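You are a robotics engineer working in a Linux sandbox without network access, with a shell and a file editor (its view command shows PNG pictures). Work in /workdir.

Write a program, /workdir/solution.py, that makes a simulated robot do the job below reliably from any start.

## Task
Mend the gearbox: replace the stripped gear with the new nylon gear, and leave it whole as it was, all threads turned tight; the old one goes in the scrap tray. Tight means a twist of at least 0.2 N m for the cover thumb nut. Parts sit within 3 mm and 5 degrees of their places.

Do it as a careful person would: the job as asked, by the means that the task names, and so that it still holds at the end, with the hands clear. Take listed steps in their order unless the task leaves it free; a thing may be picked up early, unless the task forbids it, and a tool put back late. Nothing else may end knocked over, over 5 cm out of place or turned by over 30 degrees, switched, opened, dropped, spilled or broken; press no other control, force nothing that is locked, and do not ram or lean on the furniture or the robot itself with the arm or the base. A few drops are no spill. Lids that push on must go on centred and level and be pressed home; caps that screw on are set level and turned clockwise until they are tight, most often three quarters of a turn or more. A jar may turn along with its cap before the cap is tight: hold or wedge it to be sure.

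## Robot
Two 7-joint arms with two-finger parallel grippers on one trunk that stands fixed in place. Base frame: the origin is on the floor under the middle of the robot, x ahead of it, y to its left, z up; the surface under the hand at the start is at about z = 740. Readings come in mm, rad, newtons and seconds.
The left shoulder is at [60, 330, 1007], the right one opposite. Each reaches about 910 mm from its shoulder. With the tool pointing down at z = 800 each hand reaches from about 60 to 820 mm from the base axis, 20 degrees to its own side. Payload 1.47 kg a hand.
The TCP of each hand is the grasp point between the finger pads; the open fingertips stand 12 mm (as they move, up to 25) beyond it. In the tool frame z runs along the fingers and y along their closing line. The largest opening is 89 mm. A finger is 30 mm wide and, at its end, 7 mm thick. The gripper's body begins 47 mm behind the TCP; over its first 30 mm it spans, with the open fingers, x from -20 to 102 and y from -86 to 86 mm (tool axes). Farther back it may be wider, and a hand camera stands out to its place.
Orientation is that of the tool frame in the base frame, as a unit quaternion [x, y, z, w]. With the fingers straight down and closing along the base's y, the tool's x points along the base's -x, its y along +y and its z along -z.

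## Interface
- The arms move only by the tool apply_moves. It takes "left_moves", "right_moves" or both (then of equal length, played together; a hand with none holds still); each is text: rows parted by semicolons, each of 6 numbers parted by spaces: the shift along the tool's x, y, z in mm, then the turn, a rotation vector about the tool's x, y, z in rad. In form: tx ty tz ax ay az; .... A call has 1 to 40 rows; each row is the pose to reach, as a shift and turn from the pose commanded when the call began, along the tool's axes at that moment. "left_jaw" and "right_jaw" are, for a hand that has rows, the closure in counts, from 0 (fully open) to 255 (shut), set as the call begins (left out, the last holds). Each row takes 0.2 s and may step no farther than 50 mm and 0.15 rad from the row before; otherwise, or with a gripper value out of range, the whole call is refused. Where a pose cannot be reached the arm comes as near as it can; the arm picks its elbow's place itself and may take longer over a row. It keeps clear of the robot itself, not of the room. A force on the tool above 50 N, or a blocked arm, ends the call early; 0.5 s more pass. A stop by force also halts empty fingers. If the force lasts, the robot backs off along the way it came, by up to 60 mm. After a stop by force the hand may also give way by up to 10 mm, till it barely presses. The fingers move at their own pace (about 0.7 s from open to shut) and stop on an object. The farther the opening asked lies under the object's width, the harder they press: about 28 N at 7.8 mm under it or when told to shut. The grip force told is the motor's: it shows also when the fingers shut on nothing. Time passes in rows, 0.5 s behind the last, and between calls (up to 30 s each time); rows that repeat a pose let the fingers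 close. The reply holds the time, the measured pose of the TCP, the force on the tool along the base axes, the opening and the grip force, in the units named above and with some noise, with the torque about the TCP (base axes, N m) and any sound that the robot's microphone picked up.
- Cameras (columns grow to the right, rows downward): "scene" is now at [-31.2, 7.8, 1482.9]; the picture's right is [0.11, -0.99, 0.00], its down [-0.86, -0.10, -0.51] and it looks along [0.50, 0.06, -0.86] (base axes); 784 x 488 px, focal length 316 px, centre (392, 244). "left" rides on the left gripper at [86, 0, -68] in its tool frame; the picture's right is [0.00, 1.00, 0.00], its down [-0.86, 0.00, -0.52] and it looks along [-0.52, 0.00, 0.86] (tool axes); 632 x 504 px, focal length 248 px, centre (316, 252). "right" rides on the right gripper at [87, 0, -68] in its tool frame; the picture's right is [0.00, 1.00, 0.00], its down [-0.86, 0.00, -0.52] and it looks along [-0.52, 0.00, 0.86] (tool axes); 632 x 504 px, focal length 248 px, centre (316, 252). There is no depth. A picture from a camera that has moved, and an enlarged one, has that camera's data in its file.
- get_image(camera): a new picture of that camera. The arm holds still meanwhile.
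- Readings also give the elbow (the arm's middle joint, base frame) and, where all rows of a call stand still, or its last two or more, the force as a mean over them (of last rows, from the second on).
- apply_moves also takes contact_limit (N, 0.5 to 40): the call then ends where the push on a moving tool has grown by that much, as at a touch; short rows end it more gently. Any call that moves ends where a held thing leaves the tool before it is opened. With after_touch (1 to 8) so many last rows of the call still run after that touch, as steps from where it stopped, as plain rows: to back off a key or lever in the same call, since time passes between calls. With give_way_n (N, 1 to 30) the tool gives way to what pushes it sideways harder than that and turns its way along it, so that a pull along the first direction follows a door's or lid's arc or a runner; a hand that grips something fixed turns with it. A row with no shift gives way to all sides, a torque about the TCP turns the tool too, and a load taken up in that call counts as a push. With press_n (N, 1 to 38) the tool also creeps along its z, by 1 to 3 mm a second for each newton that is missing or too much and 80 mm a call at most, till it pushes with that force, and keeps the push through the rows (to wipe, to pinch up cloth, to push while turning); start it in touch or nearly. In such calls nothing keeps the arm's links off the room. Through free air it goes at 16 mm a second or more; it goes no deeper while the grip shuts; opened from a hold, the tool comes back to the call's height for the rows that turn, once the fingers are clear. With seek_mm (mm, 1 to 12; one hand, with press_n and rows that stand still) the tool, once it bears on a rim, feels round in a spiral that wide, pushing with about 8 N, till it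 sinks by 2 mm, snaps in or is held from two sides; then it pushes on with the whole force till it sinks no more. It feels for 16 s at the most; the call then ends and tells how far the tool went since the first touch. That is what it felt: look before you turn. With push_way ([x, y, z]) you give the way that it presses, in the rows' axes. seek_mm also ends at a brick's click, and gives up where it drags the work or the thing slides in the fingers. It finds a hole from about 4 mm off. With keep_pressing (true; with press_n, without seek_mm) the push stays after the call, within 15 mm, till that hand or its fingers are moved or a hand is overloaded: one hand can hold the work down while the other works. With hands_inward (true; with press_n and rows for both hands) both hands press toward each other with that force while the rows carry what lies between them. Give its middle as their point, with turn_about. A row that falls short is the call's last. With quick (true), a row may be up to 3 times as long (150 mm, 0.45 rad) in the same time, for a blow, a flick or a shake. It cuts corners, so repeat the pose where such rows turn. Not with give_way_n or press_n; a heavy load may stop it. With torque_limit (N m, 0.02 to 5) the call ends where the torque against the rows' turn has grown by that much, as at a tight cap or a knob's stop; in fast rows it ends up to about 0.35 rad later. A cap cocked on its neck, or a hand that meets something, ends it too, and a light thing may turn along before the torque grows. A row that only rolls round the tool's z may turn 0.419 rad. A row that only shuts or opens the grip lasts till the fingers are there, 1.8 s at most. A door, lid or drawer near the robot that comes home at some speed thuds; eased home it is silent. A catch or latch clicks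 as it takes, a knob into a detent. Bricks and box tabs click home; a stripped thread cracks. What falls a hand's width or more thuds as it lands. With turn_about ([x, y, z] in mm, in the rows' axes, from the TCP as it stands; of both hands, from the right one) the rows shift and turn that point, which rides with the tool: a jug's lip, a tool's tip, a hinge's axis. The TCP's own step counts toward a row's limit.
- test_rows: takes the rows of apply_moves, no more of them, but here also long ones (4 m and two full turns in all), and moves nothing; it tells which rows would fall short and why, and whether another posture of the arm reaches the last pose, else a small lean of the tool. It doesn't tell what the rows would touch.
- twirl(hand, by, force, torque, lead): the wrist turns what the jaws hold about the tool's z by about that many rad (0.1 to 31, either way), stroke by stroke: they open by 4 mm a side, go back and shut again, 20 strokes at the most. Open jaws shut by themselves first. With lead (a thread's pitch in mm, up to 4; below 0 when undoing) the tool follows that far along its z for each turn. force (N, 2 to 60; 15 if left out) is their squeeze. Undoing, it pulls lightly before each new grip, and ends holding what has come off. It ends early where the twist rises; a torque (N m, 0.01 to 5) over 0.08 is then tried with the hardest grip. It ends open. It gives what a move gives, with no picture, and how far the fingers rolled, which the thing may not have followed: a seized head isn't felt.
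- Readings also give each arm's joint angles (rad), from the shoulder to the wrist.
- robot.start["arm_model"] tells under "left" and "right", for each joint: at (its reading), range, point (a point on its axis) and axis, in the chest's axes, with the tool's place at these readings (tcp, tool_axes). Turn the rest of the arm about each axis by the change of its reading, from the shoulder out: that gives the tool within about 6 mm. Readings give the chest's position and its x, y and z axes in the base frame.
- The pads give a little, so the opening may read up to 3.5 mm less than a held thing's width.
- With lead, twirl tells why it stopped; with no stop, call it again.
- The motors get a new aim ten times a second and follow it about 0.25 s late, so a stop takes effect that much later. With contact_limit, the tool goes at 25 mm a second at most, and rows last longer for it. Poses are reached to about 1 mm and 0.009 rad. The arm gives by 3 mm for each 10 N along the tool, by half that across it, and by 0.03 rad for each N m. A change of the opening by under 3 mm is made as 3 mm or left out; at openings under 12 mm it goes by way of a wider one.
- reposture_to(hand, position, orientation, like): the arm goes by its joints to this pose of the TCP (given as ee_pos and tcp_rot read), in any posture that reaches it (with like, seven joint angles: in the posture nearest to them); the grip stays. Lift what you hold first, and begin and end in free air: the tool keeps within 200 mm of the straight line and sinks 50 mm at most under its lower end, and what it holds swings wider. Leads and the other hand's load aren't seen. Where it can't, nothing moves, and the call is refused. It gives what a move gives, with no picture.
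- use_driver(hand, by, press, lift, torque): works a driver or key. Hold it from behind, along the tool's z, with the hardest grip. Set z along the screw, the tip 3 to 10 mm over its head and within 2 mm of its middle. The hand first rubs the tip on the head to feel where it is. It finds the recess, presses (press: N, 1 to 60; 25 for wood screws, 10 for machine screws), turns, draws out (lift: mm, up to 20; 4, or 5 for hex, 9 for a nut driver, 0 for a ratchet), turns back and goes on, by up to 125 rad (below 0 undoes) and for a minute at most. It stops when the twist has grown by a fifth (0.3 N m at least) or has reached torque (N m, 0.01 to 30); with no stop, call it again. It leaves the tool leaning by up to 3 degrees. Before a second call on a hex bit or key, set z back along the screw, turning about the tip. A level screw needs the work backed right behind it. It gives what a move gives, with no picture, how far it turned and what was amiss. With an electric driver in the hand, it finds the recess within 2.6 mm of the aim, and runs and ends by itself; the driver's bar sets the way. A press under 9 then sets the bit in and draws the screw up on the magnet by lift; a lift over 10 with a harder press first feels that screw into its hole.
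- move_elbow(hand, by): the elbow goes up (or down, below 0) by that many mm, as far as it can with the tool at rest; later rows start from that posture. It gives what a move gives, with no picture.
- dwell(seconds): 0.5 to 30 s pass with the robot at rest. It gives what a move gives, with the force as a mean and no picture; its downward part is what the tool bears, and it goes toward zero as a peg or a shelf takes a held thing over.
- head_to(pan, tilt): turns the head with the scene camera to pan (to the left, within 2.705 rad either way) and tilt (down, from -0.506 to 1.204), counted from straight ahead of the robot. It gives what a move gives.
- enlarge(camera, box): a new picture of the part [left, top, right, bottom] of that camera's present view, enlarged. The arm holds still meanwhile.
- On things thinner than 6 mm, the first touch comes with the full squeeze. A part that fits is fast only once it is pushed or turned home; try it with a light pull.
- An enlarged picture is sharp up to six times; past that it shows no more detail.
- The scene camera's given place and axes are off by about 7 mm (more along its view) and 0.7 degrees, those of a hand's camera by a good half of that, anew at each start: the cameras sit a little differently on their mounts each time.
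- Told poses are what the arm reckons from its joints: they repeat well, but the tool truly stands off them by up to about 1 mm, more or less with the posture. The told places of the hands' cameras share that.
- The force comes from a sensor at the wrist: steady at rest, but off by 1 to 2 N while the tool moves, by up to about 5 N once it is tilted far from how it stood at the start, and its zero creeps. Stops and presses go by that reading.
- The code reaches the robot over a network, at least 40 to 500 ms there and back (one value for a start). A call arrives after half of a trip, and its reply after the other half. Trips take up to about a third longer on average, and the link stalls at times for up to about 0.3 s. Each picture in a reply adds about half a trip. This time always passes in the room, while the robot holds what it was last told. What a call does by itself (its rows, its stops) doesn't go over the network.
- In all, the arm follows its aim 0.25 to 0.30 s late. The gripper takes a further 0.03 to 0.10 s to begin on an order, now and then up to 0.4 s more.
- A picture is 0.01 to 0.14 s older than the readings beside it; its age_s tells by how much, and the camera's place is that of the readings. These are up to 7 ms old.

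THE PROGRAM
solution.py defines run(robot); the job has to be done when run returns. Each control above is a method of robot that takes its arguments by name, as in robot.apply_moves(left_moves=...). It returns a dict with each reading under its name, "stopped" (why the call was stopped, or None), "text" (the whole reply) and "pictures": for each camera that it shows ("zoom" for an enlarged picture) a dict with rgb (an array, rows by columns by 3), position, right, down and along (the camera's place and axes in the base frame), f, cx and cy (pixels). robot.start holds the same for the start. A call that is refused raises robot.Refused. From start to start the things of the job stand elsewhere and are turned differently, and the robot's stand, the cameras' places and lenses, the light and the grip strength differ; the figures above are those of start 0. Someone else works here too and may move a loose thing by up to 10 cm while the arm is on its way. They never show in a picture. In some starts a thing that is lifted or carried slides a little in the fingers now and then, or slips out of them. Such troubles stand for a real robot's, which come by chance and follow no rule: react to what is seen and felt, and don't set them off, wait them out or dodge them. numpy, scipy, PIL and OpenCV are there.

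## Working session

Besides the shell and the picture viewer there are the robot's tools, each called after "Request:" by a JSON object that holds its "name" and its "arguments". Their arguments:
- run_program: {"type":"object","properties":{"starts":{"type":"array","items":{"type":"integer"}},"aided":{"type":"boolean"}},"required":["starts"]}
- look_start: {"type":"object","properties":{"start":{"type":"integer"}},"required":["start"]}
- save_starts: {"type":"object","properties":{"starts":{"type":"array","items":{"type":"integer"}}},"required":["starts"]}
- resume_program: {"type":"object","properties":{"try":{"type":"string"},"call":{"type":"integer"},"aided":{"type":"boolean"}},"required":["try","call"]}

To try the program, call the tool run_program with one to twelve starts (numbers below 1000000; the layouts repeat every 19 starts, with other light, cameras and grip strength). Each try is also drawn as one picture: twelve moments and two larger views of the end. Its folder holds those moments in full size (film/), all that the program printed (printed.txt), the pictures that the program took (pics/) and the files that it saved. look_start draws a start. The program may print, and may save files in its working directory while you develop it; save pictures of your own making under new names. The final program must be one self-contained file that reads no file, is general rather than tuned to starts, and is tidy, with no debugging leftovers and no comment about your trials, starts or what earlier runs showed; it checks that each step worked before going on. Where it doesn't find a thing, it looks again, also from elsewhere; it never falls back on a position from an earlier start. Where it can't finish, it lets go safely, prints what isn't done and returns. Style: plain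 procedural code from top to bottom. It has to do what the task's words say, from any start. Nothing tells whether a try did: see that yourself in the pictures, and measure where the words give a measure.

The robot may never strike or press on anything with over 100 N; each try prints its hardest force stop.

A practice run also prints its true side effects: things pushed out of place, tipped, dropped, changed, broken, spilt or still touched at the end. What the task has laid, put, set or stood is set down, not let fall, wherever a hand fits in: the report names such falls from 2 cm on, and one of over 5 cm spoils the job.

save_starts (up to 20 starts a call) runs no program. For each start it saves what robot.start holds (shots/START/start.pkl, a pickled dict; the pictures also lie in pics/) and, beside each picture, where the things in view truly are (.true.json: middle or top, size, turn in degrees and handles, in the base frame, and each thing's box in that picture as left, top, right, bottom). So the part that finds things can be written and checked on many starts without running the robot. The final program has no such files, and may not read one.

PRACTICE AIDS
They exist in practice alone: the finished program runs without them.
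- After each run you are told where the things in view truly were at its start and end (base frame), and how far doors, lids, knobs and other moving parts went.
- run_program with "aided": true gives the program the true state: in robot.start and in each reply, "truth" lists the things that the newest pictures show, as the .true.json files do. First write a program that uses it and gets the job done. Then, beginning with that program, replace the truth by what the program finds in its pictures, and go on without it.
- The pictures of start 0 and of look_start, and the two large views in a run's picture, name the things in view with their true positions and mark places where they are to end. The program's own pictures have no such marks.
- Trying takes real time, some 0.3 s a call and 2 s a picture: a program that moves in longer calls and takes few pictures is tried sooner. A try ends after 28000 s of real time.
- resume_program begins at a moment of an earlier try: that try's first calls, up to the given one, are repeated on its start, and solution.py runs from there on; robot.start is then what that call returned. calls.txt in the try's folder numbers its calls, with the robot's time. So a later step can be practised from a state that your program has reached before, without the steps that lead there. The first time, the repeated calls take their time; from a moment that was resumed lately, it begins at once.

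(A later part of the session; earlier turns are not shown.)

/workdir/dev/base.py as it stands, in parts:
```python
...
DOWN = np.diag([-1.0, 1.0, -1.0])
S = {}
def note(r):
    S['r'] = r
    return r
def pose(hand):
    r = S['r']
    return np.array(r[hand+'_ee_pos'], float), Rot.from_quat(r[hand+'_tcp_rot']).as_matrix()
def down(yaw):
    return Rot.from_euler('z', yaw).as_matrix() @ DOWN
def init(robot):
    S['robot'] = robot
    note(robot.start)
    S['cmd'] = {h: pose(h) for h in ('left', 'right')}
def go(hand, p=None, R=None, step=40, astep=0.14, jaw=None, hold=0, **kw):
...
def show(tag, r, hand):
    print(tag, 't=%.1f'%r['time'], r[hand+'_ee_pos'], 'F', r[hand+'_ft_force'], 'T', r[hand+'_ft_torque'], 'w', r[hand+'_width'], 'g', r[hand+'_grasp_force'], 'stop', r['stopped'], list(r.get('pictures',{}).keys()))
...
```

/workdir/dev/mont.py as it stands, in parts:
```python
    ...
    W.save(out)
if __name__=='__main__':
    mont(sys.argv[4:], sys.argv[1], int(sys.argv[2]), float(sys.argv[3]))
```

View /workdir/pics/m.png

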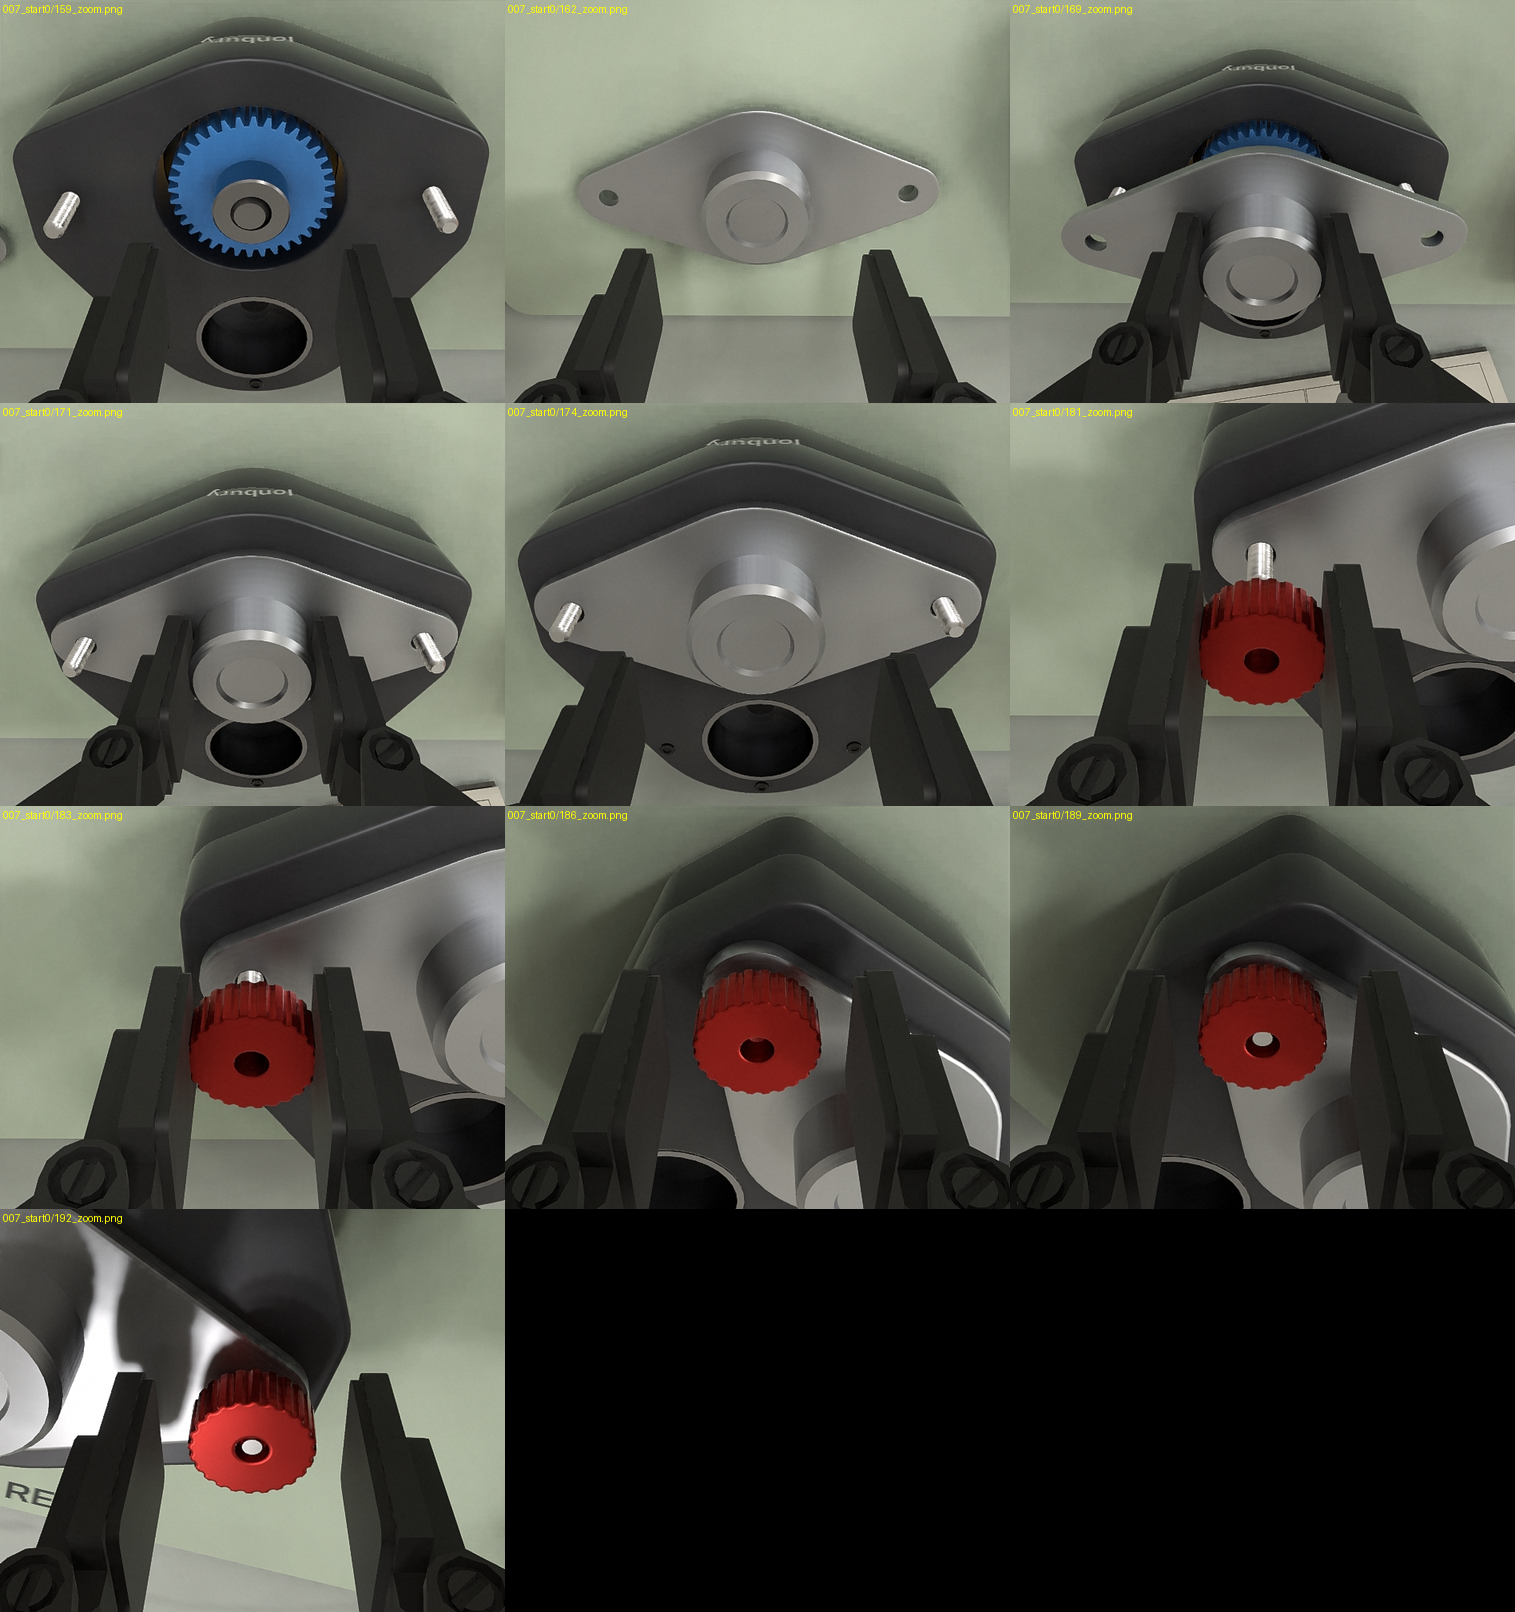

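```bash
cd /workdir; cat >> dev/base.py <<'EOF'
CAM_AT = np.array([86.5, 0, -68.]); CAM_AX = np.array([[0,1,0],[-0.855,0,-0.519],[-0.519,0,0.855]])
def shoot(hand, centre, rad):
    p, R = pose(hand)
    a = np.linspace(0, 6.28, 24)
    pts = np.array(centre) + np.c_[rad*np.cos(a), rad*np.sin(a), 0*a]
    c = ((pts - p) @ R - CAM_AT) @ CAM_AX.T
    uv = c[:, :2]/c[:, 2:]*248 + [316, 252]
    lo = np.clip(uv.min(0), 0, [632,504]); hi = np.clip(uv.max(0), 0, [632,504])
    r = note(S['robot'].enlarge(camera=hand, box=[int(lo[0]), int(lo[1]), int(hi[0]), int(hi[1])]))
    return r
def keep(r, hand, tag, cam='zoom'):
    d = dict(r['pictures'][cam]); d['tcp'], d['rot'] = pose(hand); d['hand']=hand; d['truth']=r.get('truth'); d['width']=r[hand+'_width']
    S['n'] = S.get('n', 0)+1
    pickle.dump(d, open('v%03d_%s.pkl' % (S['n'], tag), 'wb'))
def find(r, name):
    return [np.array(t['centre']) for t in r['truth'] if t['name']==name]
EOF
cat > dev/e7.py <<'EOF'
def run(robot):
    init(robot)
    go('left', [330, 400, 1050], DOWN)
    go('right', [330, -400, 1050], DOWN)
    r = note(robot.get_image(camera='scene')); keep(r,'left','scene','scene')
    c = find(r, 'gear cover')[0]; c[2]=805
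    g = find(r, 'new nylon gear')[0]
    for H, s in (('right',-1),('left',1)):
        go(H, [c[0], c[1], 960], DOWN, jaw=60)
        r = note(robot.get_image(camera=H)); keep(r,H,'wide',H)
        for yaw, off, z in ((0,0,880),(0,70,880),(1.57,60,880),(1.57,0,920),(3.14,0,880),(3.14,60,920),(4.2,0,880)):
            R = down(s*yaw)
            r = go(H, np.array([c[0],c[1],z]) - off*R[:,0], R)
            show('view', r, H); print(r[H+'_joint angles'])
            keep(shoot(H, c+[10,0,0], 85), H, 'cal')
        go(H, None, down(s*2.1)); go(H, None, DOWN)
        if H=='right':
            go(H, [g[0],g[1],870], DOWN); keep(shoot(H, g, 45), H, 'gear')
            go(H, [g[0]+70,g[1],870], DOWN); keep(shoot(H, g, 45), H, 'gear')
        go(H, [330, s*400, 1050], DOWN)
EOF
cat dev/base.py dev/e7.py > solution.py; grep -A0 -o '"name": "new nylon gear[^}]*' shots/11/pics/000_scene.true.json
```

```text
"name": "new nylon gear", "centre": [283.0, -210.0, 761.0], "size": [53.0, 53.0, 28.0], "yaw": 102.0, "tilt": 18, "foot_top_z": [738.0, 785.0], "box": [467, 276, 495, 303]
```

Request:
{"name": "run_program", "arguments": {"starts": [0,2,4,5,11,18], "aided": true}}

```text
start 0: the program crashed; ended at 5 s after 3 calls; force stops 0; side effects: none; picture: runs/008_start0/film.png
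truly, at the start (base frame, mm): new nylon gear middle [316.0, -9.0, 763.0], turned -52.0 degrees; gear cover middle [415.0, -60.0, 806.0], turned -90.0 degrees; cover thumb nut middle [415.0, -2.0, 807.0], turned -90.0 degrees; cover thumb nut middle [415.0, -118.0, 807.0], turned -90.0 degrees; mend scrap top [455.0, 160.0, 753.0], turned -90.0 degrees; motor gear case middle [441.0, -60.0, 781.0], turned -90.0 degrees; repair kit board middle [415.0, -60.0, 744.0], turned -90.0 degrees; scrap tray middle [455.0, 160.0, 763.0], turned -90.0 degrees; gearbox leaflet middle [746.0, -67.0, 873.0], turned -74.0 degrees
truly, at the end (base frame, mm): new nylon gear middle [316.0, -9.0, 763.0], turned -52.0 degrees; gear cover middle [415.0, -60.0, 806.0], turned -90.0 degrees; cover thumb nut middle [415.0, -2.0, 807.0], turned -90.0 degrees; cover thumb nut middle [415.0, -118.0, 807.0], turned -90.0 degrees; mend scrap top [455.0, 160.0, 753.0], turned -90.0 degrees; scrap tray middle [455.0, 160.0, 763.0], turned -90.0 degrees; folded orange t-shirt middle [433.0, 736.0, 769.0], turned -89.0 degrees
Traceback (most recent call last):
  File "solution.py", line 69, in run
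    r = note(robot.get_image(camera='scene')); keep(r,'left','scene','scene')
                                               ~~~~^^^^^^^^^^^^^^^^^^^^^^^^^^
  File "solution.py", line 60, in keep
    d = dict(r['pictures'][cam]); d['tcp'], d['rot'] = pose(hand); d['hand']=hand; d['truth']=r.get('truth'); d['width']=r[hand+'_width']
                                                       ~~~~^^^^^^
  File "solution.py", line 10, in pose
    return np.array(r[hand+'_ee_pos'], float), Rot.from_quat(r[hand+'_tcp_rot']).as_matrix()
                    ~^^^^^^^^^^^^^^^^
KeyError: 'left_ee_pos'

start 2: the program crashed; ended at 5 s after 3 calls; force stops 0; side effects: none; picture: runs/008_start2/film.png
truly, at the start (base frame, mm): new nylon gear middle [483.0, -126.0, 763.0], turned -68.0 degrees; gear cover middle [465.0, 90.0, 806.0], turned -90.0 degrees; cover thumb nut middle [465.0, 148.0, 807.0], turned -90.0 degrees; cover thumb nut middle [465.0, 32.0, 807.0], turned -90.0 degrees; mend scrap top [505.0, 310.0, 753.0], turned -90.0 degrees; motor gear case middle [491.0, 90.0, 781.0], turned -90.0 degrees; repair kit board middle [465.0, 90.0, 744.0], turned -90.0 degrees; scrap tray middle [505.0, 310.0, 763.0], turned -90.0 degrees; gearbox leaflet middle [773.0, 113.0, 873.0], turned -77.0 degrees
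truly, at the end (base frame, mm): new nylon gear middle [483.0, -126.0, 763.0], turned -68.0 degrees; gear cover middle [465.0, 90.0, 806.0], turned -90.0 degrees; cover thumb nut middle [465.0, 148.0, 807.0], turned -90.0 degrees; cover thumb nut middle [465.0, 32.0, 807.0], turned -90.0 degrees; mend scrap top [505.0, 310.0, 753.0], turned -90.0 degrees; scrap tray middle [505.0, 310.0, 763.0], turned -90.0 degrees; motor gear case middle [491.0, 90.0, 781.0], turned -90.0 degrees
Traceback (most recent call last):
  File "solution.py", line 69, in run
    r = note(robot.get_image(camera='scene')); keep(r,'left','scene','scene')
                                               ~~~~^^^^^^^^^^^^^^^^^^^^^^^^^^
  File "solution.py", line 60, in keep
    d = dict(r['pictures'][cam]); d['tcp'], d['rot'] = pose(hand); d['hand']=hand; d['truth']=r.get('truth'); d['width']=r[hand+'_width']
                                                       ~~~~^^^^^^
  File "solution.py", line 10, in pose
    return np.array(r[hand+'_ee_pos'], float), Rot.from_quat(r[hand+'_tcp_rot']).as_matrix()
                    ~^^^^^^^^^^^^^^^^
KeyError: 'left_ee_pos'

start 4: the program crashed; ended at 7 s after 3 calls; force stops 0; side effects: none; picture: runs/008_start4/film.png
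truly, at the start (base frame, mm): new nylon gear middle [567.0, -59.0, 763.0], turned 132.0 degrees; gear cover middle [515.0, 90.0, 806.0], turned -90.0 degrees; cover thumb nut middle [515.0, 148.0, 807.0], turned -90.0 degrees; cover thumb nut middle [515.0, 32.0, 807.0], turned -90.0 degrees; mend scrap top [555.0, 310.0, 753.0], turned -90.0 degrees; motor gear case middle [541.0, 90.0, 781.0], turned -90.0 degrees; repair kit board middle [515.0, 90.0, 744.0], turned -90.0 degrees; scrap tray middle [555.0, 310.0, 763.0], turned -90.0 degrees; gearbox leaflet middle [845.0, 92.0, 873.0], turned -82.0 degrees
truly, at the end (base frame, mm): new nylon gear middle [567.0, -59.0, 763.0], turned 132.0 degrees; gear cover middle [515.0, 90.0, 806.0], turned -90.0 degrees; cover thumb nut middle [515.0, 148.0, 807.0], turned -90.0 degrees; cover thumb nut middle [515.0, 32.0, 807.0], turned -90.0 degrees; mend scrap top [555.0, 310.0, 753.0], turned -90.0 degrees; scrap tray middle [555.0, 310.0, 763.0], turned -90.0 degrees
Traceback (most recent call last):
  File "solution.py", line 69, in run
    r = note(robot.get_image(camera='scene')); keep(r,'left','scene','scene')
                                               ~~~~^^^^^^^^^^^^^^^^^^^^^^^^^^
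  File "solution.py", line 60, in keep
    d = dict(r['pictures'][cam]); d['tcp'], d['rot'] = pose(hand); d['hand']=hand; d['truth']=r.get('truth'); d['width']=r[hand+'_width']
                                                       ~~~~^^^^^^
  File "solution.py", line 10, in pose
    return np.array(r[hand+'_ee_pos'], float), Rot.from_quat(r[hand+'_tcp_rot']).as_matrix()
                    ~^^^^^^^^^^^^^^^^
KeyError: 'left_ee_pos'

start 5: the program crashed; ended at 5 s after 3 calls; force stops 0; side effects: none; picture: runs/008_start5/film.png
truly, at the start (base frame, mm): new nylon gear middle [498.0, -213.0, 763.0], turned -144.0 degrees; gear cover middle [565.0, -60.0, 806.0], turned -90.0 degrees; cover thumb nut middle [565.0, -2.0, 807.0], turned -90.0 degrees; cover thumb nut middle [565.0, -118.0, 807.0], turned -90.0 degrees; mend scrap top [605.0, 160.0, 753.0], turned -90.0 degrees; scrap tray middle [605.0, 160.0, 763.0], turned -90.0 degrees; motor gear case middle [591.0, -60.0, 781.0], turned -90.0 degrees; repair kit board middle [565.0, -60.0, 744.0], turned -90.0 degrees
truly, at the end (base frame, mm): new nylon gear middle [498.0, -213.0, 763.0], turned -144.0 degrees; gear cover middle [565.0, -60.0, 806.0], turned -90.0 degrees; cover thumb nut middle [565.0, -2.0, 807.0], turned -90.0 degrees; cover thumb nut middle [565.0, -118.0, 807.0], turned -90.0 degrees; mend scrap top [605.0, 160.0, 753.0], turned -90.0 degrees
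Traceback (most recent call last):
  File "solution.py", line 69, in run
    r = note(robot.get_image(camera='scene')); keep(r,'left','scene','scene')
                                               ~~~~^^^^^^^^^^^^^^^^^^^^^^^^^^
  File "solution.py", line 60, in keep
    d = dict(r['pictures'][cam]); d['tcp'], d['rot'] = pose(hand); d['hand']=hand; d['truth']=r.get('truth'); d['width']=r[hand+'_width']
                                                       ~~~~^^^^^^
  File "solution.py", line 10, in pose
    return np.array(r[hand+'_ee_pos'], float), Rot.from_quat(r[hand+'_tcp_rot']).as_matrix()
                    ~^^^^^^^^^^^^^^^^
KeyError: 'left_ee_pos'

start 11: the program crashed; ended at 5 s after 3 calls; force stops 0; side effects: none; picture: runs/008_start11/film.png
truly, at the start (base frame, mm): new nylon gear middle [283.0, -210.0, 761.0], turned 102.0 degrees; gear cover middle [415.0, -60.0, 806.0], turned -90.0 degrees; cover thumb nut middle [415.0, -2.0, 807.0], turned -90.0 degrees; cover thumb nut middle [415.0, -118.0, 807.0], turned -90.0 degrees; mend scrap top [455.0, 160.0, 753.0], turned -90.0 degrees; scrap tray middle [455.0, 160.0, 763.0], turned -90.0 degrees; gearbox leaflet middle [688.0, -136.0, 873.0], turned -99.0 degrees; motor gear case middle [441.0, -60.0, 781.0], turned -90.0 degrees; repair kit board middle [415.0, -60.0, 744.0], turned -90.0 degrees
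truly, at the end (base frame, mm): new nylon gear middle [283.0, -210.0, 761.0], turned 102.0 degrees; gear cover middle [415.0, -60.0, 806.0], turned -90.0 degrees; cover thumb nut middle [415.0, -2.0, 807.0], turned -90.0 degrees; cover thumb nut middle [415.0, -118.0, 807.0], turned -90.0 degrees; mend scrap top [455.0, 160.0, 753.0], turned -90.0 degrees; scrap tray middle [455.0, 160.0, 763.0], turned -90.0 degrees; folded orange t-shirt middle [433.0, 736.0, 769.0], turned -89.0 degrees
Traceback (most recent call last):
  File "solution.py", line 69, in run
    r = note(robot.get_image(camera='scene')); keep(r,'left','scene','scene')
                                               ~~~~^^^^^^^^^^^^^^^^^^^^^^^^^^
  File "solution.py", line 60, in keep
    d = dict(r['pictures'][cam]); d['tcp'], d['rot'] = pose(hand); d['hand']=hand; d['truth']=r.get('truth'); d['width']=r[hand+'_width']
                                                       ~~~~^^^^^^
  File "solution.py", line 10, in pose
    return np.array(r[hand+'_ee_pos'], float), Rot.from_quat(r[hand+'_tcp_rot']).as_matrix()
                    ~^^^^^^^^^^^^^^^^
KeyError: 'left_ee_pos'

start 18: the program crashed; ended at 6 s after 3 calls; force stops 0; side effects: none; picture: runs/008_start18/film.png
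truly, at the start (base frame, mm): new nylon gear middle [459.0, -319.0, 763.0], turned 104.0 degrees; gear cover middle [465.0, -110.0, 806.0], turned -90.0 degrees; cover thumb nut middle [465.0, -52.0, 807.0], turned -90.0 degrees; cover thumb nut middle [465.0, -168.0, 807.0], turned -90.0 degrees; mend scrap top [505.0, 110.0, 753.0], turned -90.0 degrees; scrap tray middle [505.0, 110.0, 763.0], turned -90.0 degrees; motor gear case middle [491.0, -110.0, 781.0], turned -90.0 degrees; repair kit board middle [465.0, -110.0, 744.0], turned -90.0 degrees; gearbox leaflet middle [810.0, -88.0, 873.0], turned -81.0 degrees
truly, at the end (base frame, mm): new nylon gear middle [459.0, -319.0, 763.0], turned 104.0 degrees; gear cover middle [465.0, -110.0, 806.0], turned -90.0 degrees; cover thumb nut middle [465.0, -52.0, 807.0], turned -90.0 degrees; cover thumb nut middle [465.0, -168.0, 807.0], turned -90.0 degrees; mend scrap top [505.0, 110.0, 753.0], turned -90.0 degrees; folded orange t-shirt middle [483.0, 686.0, 769.0], turned -89.0 degrees; motor gear case middle [491.0, -110.0, 781.0], turned -90.0 degrees; repair kit board middle [465.0, -110.0, 744.0], turned -90.0 degrees; folded orange t-shirt middle [500.0, 691.0, 749.0], turned -91.0 degrees; scrap tray middle [505.0, 110.0, 763.0], turned -90.0 degrees
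Traceback (most recent call last):
  File "solution.py", line 69, in run
    r = note(robot.get_image(camera='scene')); keep(r,'left','scene','scene')
                                               ~~~~^^^^^^^^^^^^^^^^^^^^^^^^^^
  File "solution.py", line 60, in keep
    d = dict(r['pictures'][cam]); d['tcp'], d['rot'] = pose(hand); d['hand']=hand; d['truth']=r.get('truth'); d['width']=r[hand+'_width']
                                                       ~~~~^^^^^^
  File "solution.py", line 10, in pose
    return np.array(r[hand+'_ee_pos'], float), Rot.from_quat(r[hand+'_tcp_rot']).as_matrix()
                    ~^^^^^^^^^^^^^^^^
KeyError: 'left_ee_pos'
```

```bash
cd /workdir; ls runs; d=$(ls -d runs/* | tail -3|head -1); cat $d/printed.txt; ls $d
```

```text
002_start0
003_start0
004_start0
005_start0
006_start0
007_start0
008_start0
008_start11
008_start18
008_start2
008_start4
008_start5
Traceback (most recent call last):
  File "solution.py", line 69, in run
    r = note(robot.get_image(camera='scene')); keep(r,'left','scene','scene')
                                               ~~~~^^^^^^^^^^^^^^^^^^^^^^^^^^
  File "solution.py", line 60, in keep
    d = dict(r['pictures'][cam]); d['tcp'], d['rot'] = pose(hand); d['hand']=hand; d['truth']=r.get('truth'); d['width']=r[hand+'_width']
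                                                       ~~~~^^^^^^
  File "solution.py", line 10, in pose
    return np.array(r[hand+'_ee_pos'], float), Rot.from_quat(r[hand+'_tcp_rot']).as_matrix()
                    ~^^^^^^^^^^^^^^^^
KeyError: 'left_ee_pos'
calls.txt
film
film.png
pics
printed.txt
solution.py
```

```bash
cd /workdir; python3 - <<'EOF'
s=open('dev/base.py').read()
s=s.replace("    S['r'] = r\n","    if 'left_ee_pos' in r: S['r'] = r\n")
s=s.replace("d['width']=r[hand+'_width']","d['width']=S['r'][hand+'_width']")
s=s.replace("S = {}\n","S = {}\nimport builtins\ndef print(*a):\n    with open('log.txt','a') as f: builtins.print(*a, file=f)\n")
open('dev/base.py','w').write(s)
EOF
cat dev/base.py dev/e7.py > solution.py
```

```text
(no output)
```

Request:
{"name": "run_program", "arguments": {"starts": [0,4,5,11], "aided": true}}

```text
start 0: the program ran to its end; ended at 75 s after 45 calls; force stops 0; side effects: none; picture: runs/009_start0/film.png
truly, at the start (base frame, mm): new nylon gear middle [316.0, -9.0, 763.0], turned -52.0 degrees; gear cover middle [415.0, -60.0, 806.0], turned -90.0 degrees; cover thumb nut middle [415.0, -2.0, 807.0], turned -90.0 degrees; cover thumb nut middle [415.0, -118.0, 807.0], turned -90.0 degrees; mend scrap top [455.0, 160.0, 753.0], turned -90.0 degrees; motor gear case middle [441.0, -60.0, 781.0], turned -90.0 degrees; repair kit board middle [415.0, -60.0, 744.0], turned -90.0 degrees; scrap tray middle [455.0, 160.0, 763.0], turned -90.0 degrees; gearbox leaflet middle [746.0, -67.0, 873.0], turned -74.0 degrees
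truly, at the end (base frame, mm): new nylon gear middle [316.0, -9.0, 763.0], turned -52.0 degrees; gear cover middle [415.0, -60.0, 806.0], turned -90.0 degrees; cover thumb nut middle [415.0, -2.0, 807.0], turned -90.0 degrees; cover thumb nut middle [415.0, -118.0, 807.0], turned -90.0 degrees; mend scrap top [455.0, 160.0, 753.0], turned -90.0 degrees; scrap tray middle [455.0, 160.0, 763.0], turned -90.0 degrees; folded orange t-shirt middle [433.0, 736.0, 769.0], turned -89.0 degrees

start 4: the program ran to its end; ended at 87 s after 45 calls; force stops 0; side effects: none; picture: runs/009_start4/film.png
truly, at the start (base frame, mm): new nylon gear middle [567.0, -59.0, 763.0], turned 132.0 degrees; gear cover middle [515.0, 90.0, 806.0], turned -90.0 degrees; cover thumb nut middle [515.0, 148.0, 807.0], turned -90.0 degrees; cover thumb nut middle [515.0, 32.0, 807.0], turned -90.0 degrees; mend scrap top [555.0, 310.0, 753.0], turned -90.0 degrees; motor gear case middle [541.0, 90.0, 781.0], turned -90.0 degrees; repair kit board middle [515.0, 90.0, 744.0], turned -90.0 degrees; scrap tray middle [555.0, 310.0, 763.0], turned -90.0 degrees; gearbox leaflet middle [845.0, 92.0, 873.0], turned -82.0 degrees
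truly, at the end (base frame, mm): new nylon gear middle [567.0, -59.0, 763.0], turned 132.0 degrees; gear cover middle [515.0, 90.0, 806.0], turned -90.0 degrees; cover thumb nut middle [515.0, 148.0, 807.0], turned -90.0 degrees; cover thumb nut middle [515.0, 32.0, 807.0], turned -90.0 degrees; mend scrap top [555.0, 310.0, 753.0], turned -90.0 degrees; scrap tray middle [555.0, 310.0, 763.0], turned -90.0 degrees

start 5: the program ran to its end; ended at 70 s after 45 calls; force stops 0; side effects: none; picture: runs/009_start5/film.png
truly, at the start (base frame, mm): new nylon gear middle [498.0, -213.0, 763.0], turned -144.0 degrees; gear cover middle [565.0, -60.0, 806.0], turned -90.0 degrees; cover thumb nut middle [565.0, -2.0, 807.0], turned -90.0 degrees; cover thumb nut middle [565.0, -118.0, 807.0], turned -90.0 degrees; mend scrap top [605.0, 160.0, 753.0], turned -90.0 degrees; scrap tray middle [605.0, 160.0, 763.0], turned -90.0 degrees; motor gear case middle [591.0, -60.0, 781.0], turned -90.0 degrees; repair kit board middle [565.0, -60.0, 744.0], turned -90.0 degrees
truly, at the end (base frame, mm): new nylon gear middle [498.0, -213.0, 763.0], turned -144.0 degrees; gear cover middle [565.0, -60.0, 806.0], turned -90.0 degrees; cover thumb nut middle [565.0, -2.0, 807.0], turned -90.0 degrees; cover thumb nut middle [565.0, -118.0, 807.0], turned -90.0 degrees; mend scrap top [605.0, 160.0, 753.0], turned -90.0 degrees

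start 11: the program ran to its end; ended at 69 s after 45 calls; force stops 0; side effects: none; picture: runs/009_start11/film.png
truly, at the start (base frame, mm): new nylon gear middle [283.0, -210.0, 761.0], turned 102.0 degrees; gear cover middle [415.0, -60.0, 806.0], turned -90.0 degrees; cover thumb nut middle [415.0, -2.0, 807.0], turned -90.0 degrees; cover thumb nut middle [415.0, -118.0, 807.0], turned -90.0 degrees; mend scrap top [455.0, 160.0, 753.0], turned -90.0 degrees; scrap tray middle [455.0, 160.0, 763.0], turned -90.0 degrees; gearbox leaflet middle [688.0, -136.0, 873.0], turned -99.0 degrees; motor gear case middle [441.0, -60.0, 781.0], turned -90.0 degrees; repair kit board middle [415.0, -60.0, 744.0], turned -90.0 degrees
truly, at the end (base frame, mm): new nylon gear middle [283.0, -210.0, 761.0], turned 102.0 degrees; gear cover middle [415.0, -60.0, 806.0], turned -90.0 degrees; cover thumb nut middle [415.0, -2.0, 807.0], turned -90.0 degrees; cover thumb nut middle [415.0, -118.0, 807.0], turned -90.0 degrees; mend scrap top [455.0, 160.0, 753.0], turned -90.0 degrees; scrap tray middle [455.0, 160.0, 763.0], turned -90.0 degrees; folded orange t-shirt middle [433.0, 736.0, 769.0], turned -89.0 degrees
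```

```bash
cd /workdir; ls runs/009_start4; cat runs/009_start4/log.txt
```

```text
calls.txt
film
film.png
log.txt
pics
printed.txt
solution.py
v001_scene.pkl
v002_wide.pkl
v003_cal.pkl
v004_cal.pkl
v005_cal.pkl
v006_cal.pkl
v007_cal.pkl
v008_cal.pkl
v009_cal.pkl
v010_gear.pkl
v011_gear.pkl
v012_wide.pkl
v013_cal.pkl
v014_cal.pkl
v015_cal.pkl
v016_cal.pkl
v017_cal.pkl
v018_cal.pkl
v019_cal.pkl
view t=10.6 [346.3, -362.8, 1041.0] F [-0.3, -0.7, 0.1] T [0.1, -0.05, 0.0] w 68.0 g 0.1 stop stopped in row 2 (right hand): the arm was blocked (forearm on something outside); the commanded pose is now the measured one []
[0.367, -0.717, -0.344, 2.402, -0.227, 1.428, -3.002]
view t=16.0 [585.9, 89.2, 880.6] F [-0.3, -0.6, -0.5] T [0.09, -0.03, 0.0] w 68.0 g 0.1 stop None []
[0.719, 0.813, -0.077, 1.105, 0.056, 1.227, -2.496]
view t=20.9 [515.7, 29.5, 879.9] F [0.1, -0.2, 0.2] T [0.03, 0.02, 0.0] w 68.0 g 0.1 stop None []
[0.977, 0.476, -0.368, 1.693, 0.197, 1.007, -1.033]
view t=23.0 [514.7, 90.3, 919.8] F [0.5, 0.5, 0.5] T [-0.06, 0.09, -0.02] w 68.0 g 0.1 stop None []
[0.991, 0.571, -0.332, 1.424, 0.192, 1.178, -0.939]
view t=27.1 [515.8, 89.9, 879.4] F [0.1, -0.5, 0.2] T [0.08, 0.02, -0.01] w 68.0 g 0.2 stop None []
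[1.19, 0.675, -0.611, 1.466, 0.412, 1.131, 0.504]
view t=29.4 [454.4, 89.6, 920.1] F [-0.2, -0.1, 0.1] T [0.03, -0.03, -0.01] w 68.0 g 0.0 stop None []
[1.346, 0.473, -0.648, 1.651, 0.312, 1.124, 0.611]
view t=32.8 [515.3, 89.9, 879.7] F [-0.2, -0.6, 0.0] T [0.09, -0.02, 0.0] w 68.0 g 0.1 stop None []
[1.312, 0.747, -0.799, 1.452, 0.555, 1.182, 1.494]
view t=56.3 [515.0, 88.7, 880.3] F [0.3, -0.1, 0.5] T [0.01, 0.06, 0.0] w 68.0 g 0.0 stop None []
[2.634, -0.499, -2.026, 1.967, -0.532, 1.011, -2.281]
view t=58.5 [584.9, 88.4, 880.3] F [0.0, -0.4, 0.1] T [0.04, 0.0, 0.01] w 68.0 g 0.0 stop None []
[2.8, -0.682, -2.157, 1.672, -0.616, 1.133, -2.328]
view t=62.6 [514.5, 149.3, 879.7] F [-0.4, -0.4, -0.4] T [0.06, -0.02, 0.0] w 68.0 g 0.0 stop None []
[2.621, -0.278, -2.196, 2.094, -0.288, 0.901, -0.984]
view t=64.7 [514.3, 89.0, 919.7] F [0.0, -0.1, -0.4] T [0.01, 0.01, 0.02] w 68.0 g 0.1 stop None []
[2.723, -0.332, -2.145, 1.936, -0.323, 1.044, -0.855]
view t=68.9 [514.8, 88.7, 879.5] F [0.0, -0.2, -0.1] T [0.06, 0.0, 0.01] w 68.0 g 0.1 stop None []
[2.745, -0.415, -2.169, 1.976, -0.417, 0.967, 0.782]
view t=71.2 [454.9, 88.6, 920.3] F [0.0, -0.5, 0.1] T [0.06, 0.02, 0.0] w 68.0 g 0.0 stop None []
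[2.489, -0.087, -1.92, 2.145, -0.101, 0.97, 0.623]
view t=74.5 [514.6, 89.0, 879.0] F [0.0, -0.1, 0.0] T [0.03, 0.01, 0.0] w 68.0 g 0.0 stop None []
[2.752, -0.41, -2.178, 1.976, -0.41, 0.967, 1.833]
```

View /workdir/runs/009_start4/film.png

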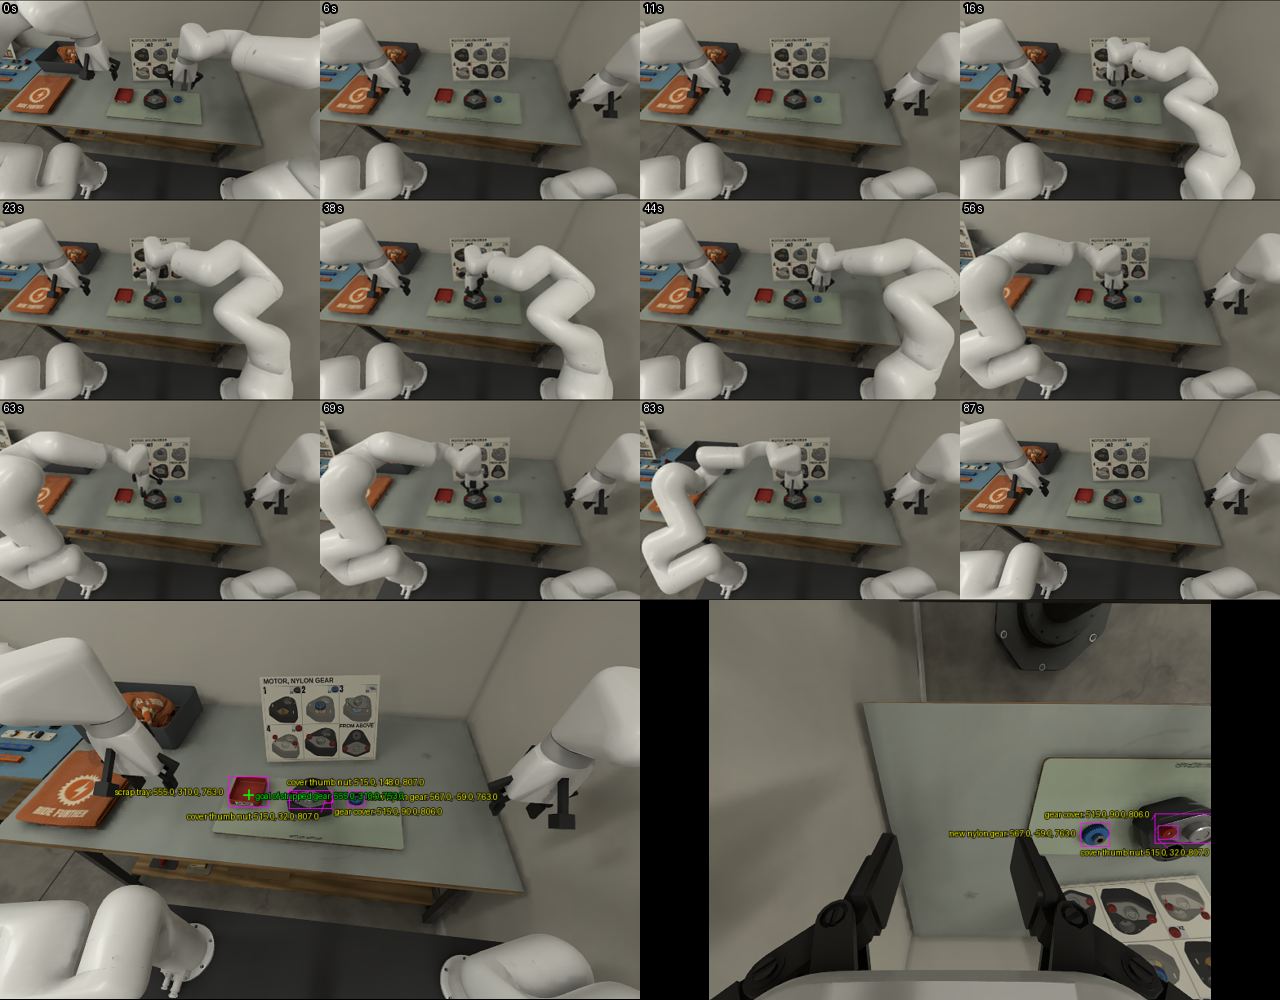

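```bash
cd /workdir; head -12 runs/009_start4/calls.txt; grep -c blocked runs/009_start*/log.txt; python3 -c "
import pickle
for f in ['v001_scene','v002_wide','v003_cal']:
    d=pickle.load(open(f'runs/009_start4/{f}.pkl','rb')); print(d['tcp'],d['position'])
print(pickle.load(open('shots/4/start.pkl','rb'))['text'])
"
```

```text
1 1.6 s apply_moves
2 5.7 s apply_moves
3 6.1 s get_image
4 7.8 s apply_moves
5 8.3 s get_image
6 10.6 s apply_moves
7 11.1 s enlarge
8 16.0 s apply_moves
9 16.5 s enlarge
10 20.9 s apply_moves
11 21.3 s enlarge
12 23.0 s apply_moves
runs/009_start0/log.txt:0
runs/009_start11/log.txt:0
runs/009_start4/log.txt:1
runs/009_start5/log.txt:0
[ 330.1  399.8 1049.9] [ -21.9    7.9 1493.5]
[ 344.6 -361.9 1041.4] [ 258.9 -362.2 1109.8]
[ 346.3 -362.8 1041. ] [ 260.2 -362.3 1109.2]
time: 0.0
left_ee_pos: [372.0, 275.2, 1111.6]
left_tcp_rot: [0.0, 1.0, 0.0, 0.0]
left_ft_force: [0.0, 0.0, 0.0]
left_ft_torque: [0.0, 0.0, 0.0]
left_width: 88.8
left_grasp_force: 0.2
left_joint angles: [1.241, -0.766, -0.656, 2.087, -0.44, 1.695, -2.464]
left_elbow: [34.0, 504.0, 1246.9]
right_ee_pos: [459.1, -58.8, 1003.7]
right_tcp_rot: [0.001, 1.0, 0.0, 0.001]
right_ft_force: [0.0, 0.0, 0.0]
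right_ft_torque: [0.0, 0.0, 0.0]
right_width: 88.8
right_grasp_force: 0.0
right_joint angles: [0.436, 0.019, 0.161, 1.913, -0.003, 1.208, -2.541]
right_elbow: [109.0, -298.0, 1299.0]
chest position: [-0.1, -0.0, 1006.9]
chest axes: [[1.0, 0.0004, 0.0], [-0.0004, 1.0, 0.0], [0.0, 0.0, 1.0]]
head pan, tilt: [0.099, 0.902]
```

```bash
cd /workdir; cat > dev/vm.py <<'EOF'
import sys,pickle,glob
import numpy as np, cv2
def sheet(ims, out, cols=4, scale=0.75, names=None):
    w=int(max(i.shape[1] for i in ims)*scale); h=int(max(i.shape[0] for i in ims)*scale)
    rows=(len(ims)+cols-1)//cols
    W=np.zeros((h*rows,w*cols,3),np.uint8)
    for k,i in enumerate(ims):
        if i.ndim==2: i=np.dstack([i]*3)
        i=cv2.resize(np.ascontiguousarray(i),None,fx=scale,fy=scale,interpolation=cv2.INTER_AREA)[:h,:w].copy()
        if names: cv2.putText(i,names[k],(3,12),0,0.4,(255,255,0),1)
        W[(k//cols)*h:(k//cols)*h+i.shape[0],(k%cols)*w:(k%cols)*w+i.shape[1]]=i
    cv2.imwrite(out,W[...,::-1])
if __name__=='__main__':
    fs=sys.argv[3:]
    sheet([pickle.load(open(f,'rb'))['rgb'] for f in fs],'pics/m.png',int(sys.argv[1]),float(sys.argv[2]),[f[5:-4] for f in fs])
EOF
python3 dev/vm.py 4 0.65 runs/009_start11/v00[2-9]*.pkl runs/009_start11/v01[01]*.pkl runs/009_start5/v00[357]*.pkl runs/009_start4/v01[357]*.pkl
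```

```text
(no output)
```

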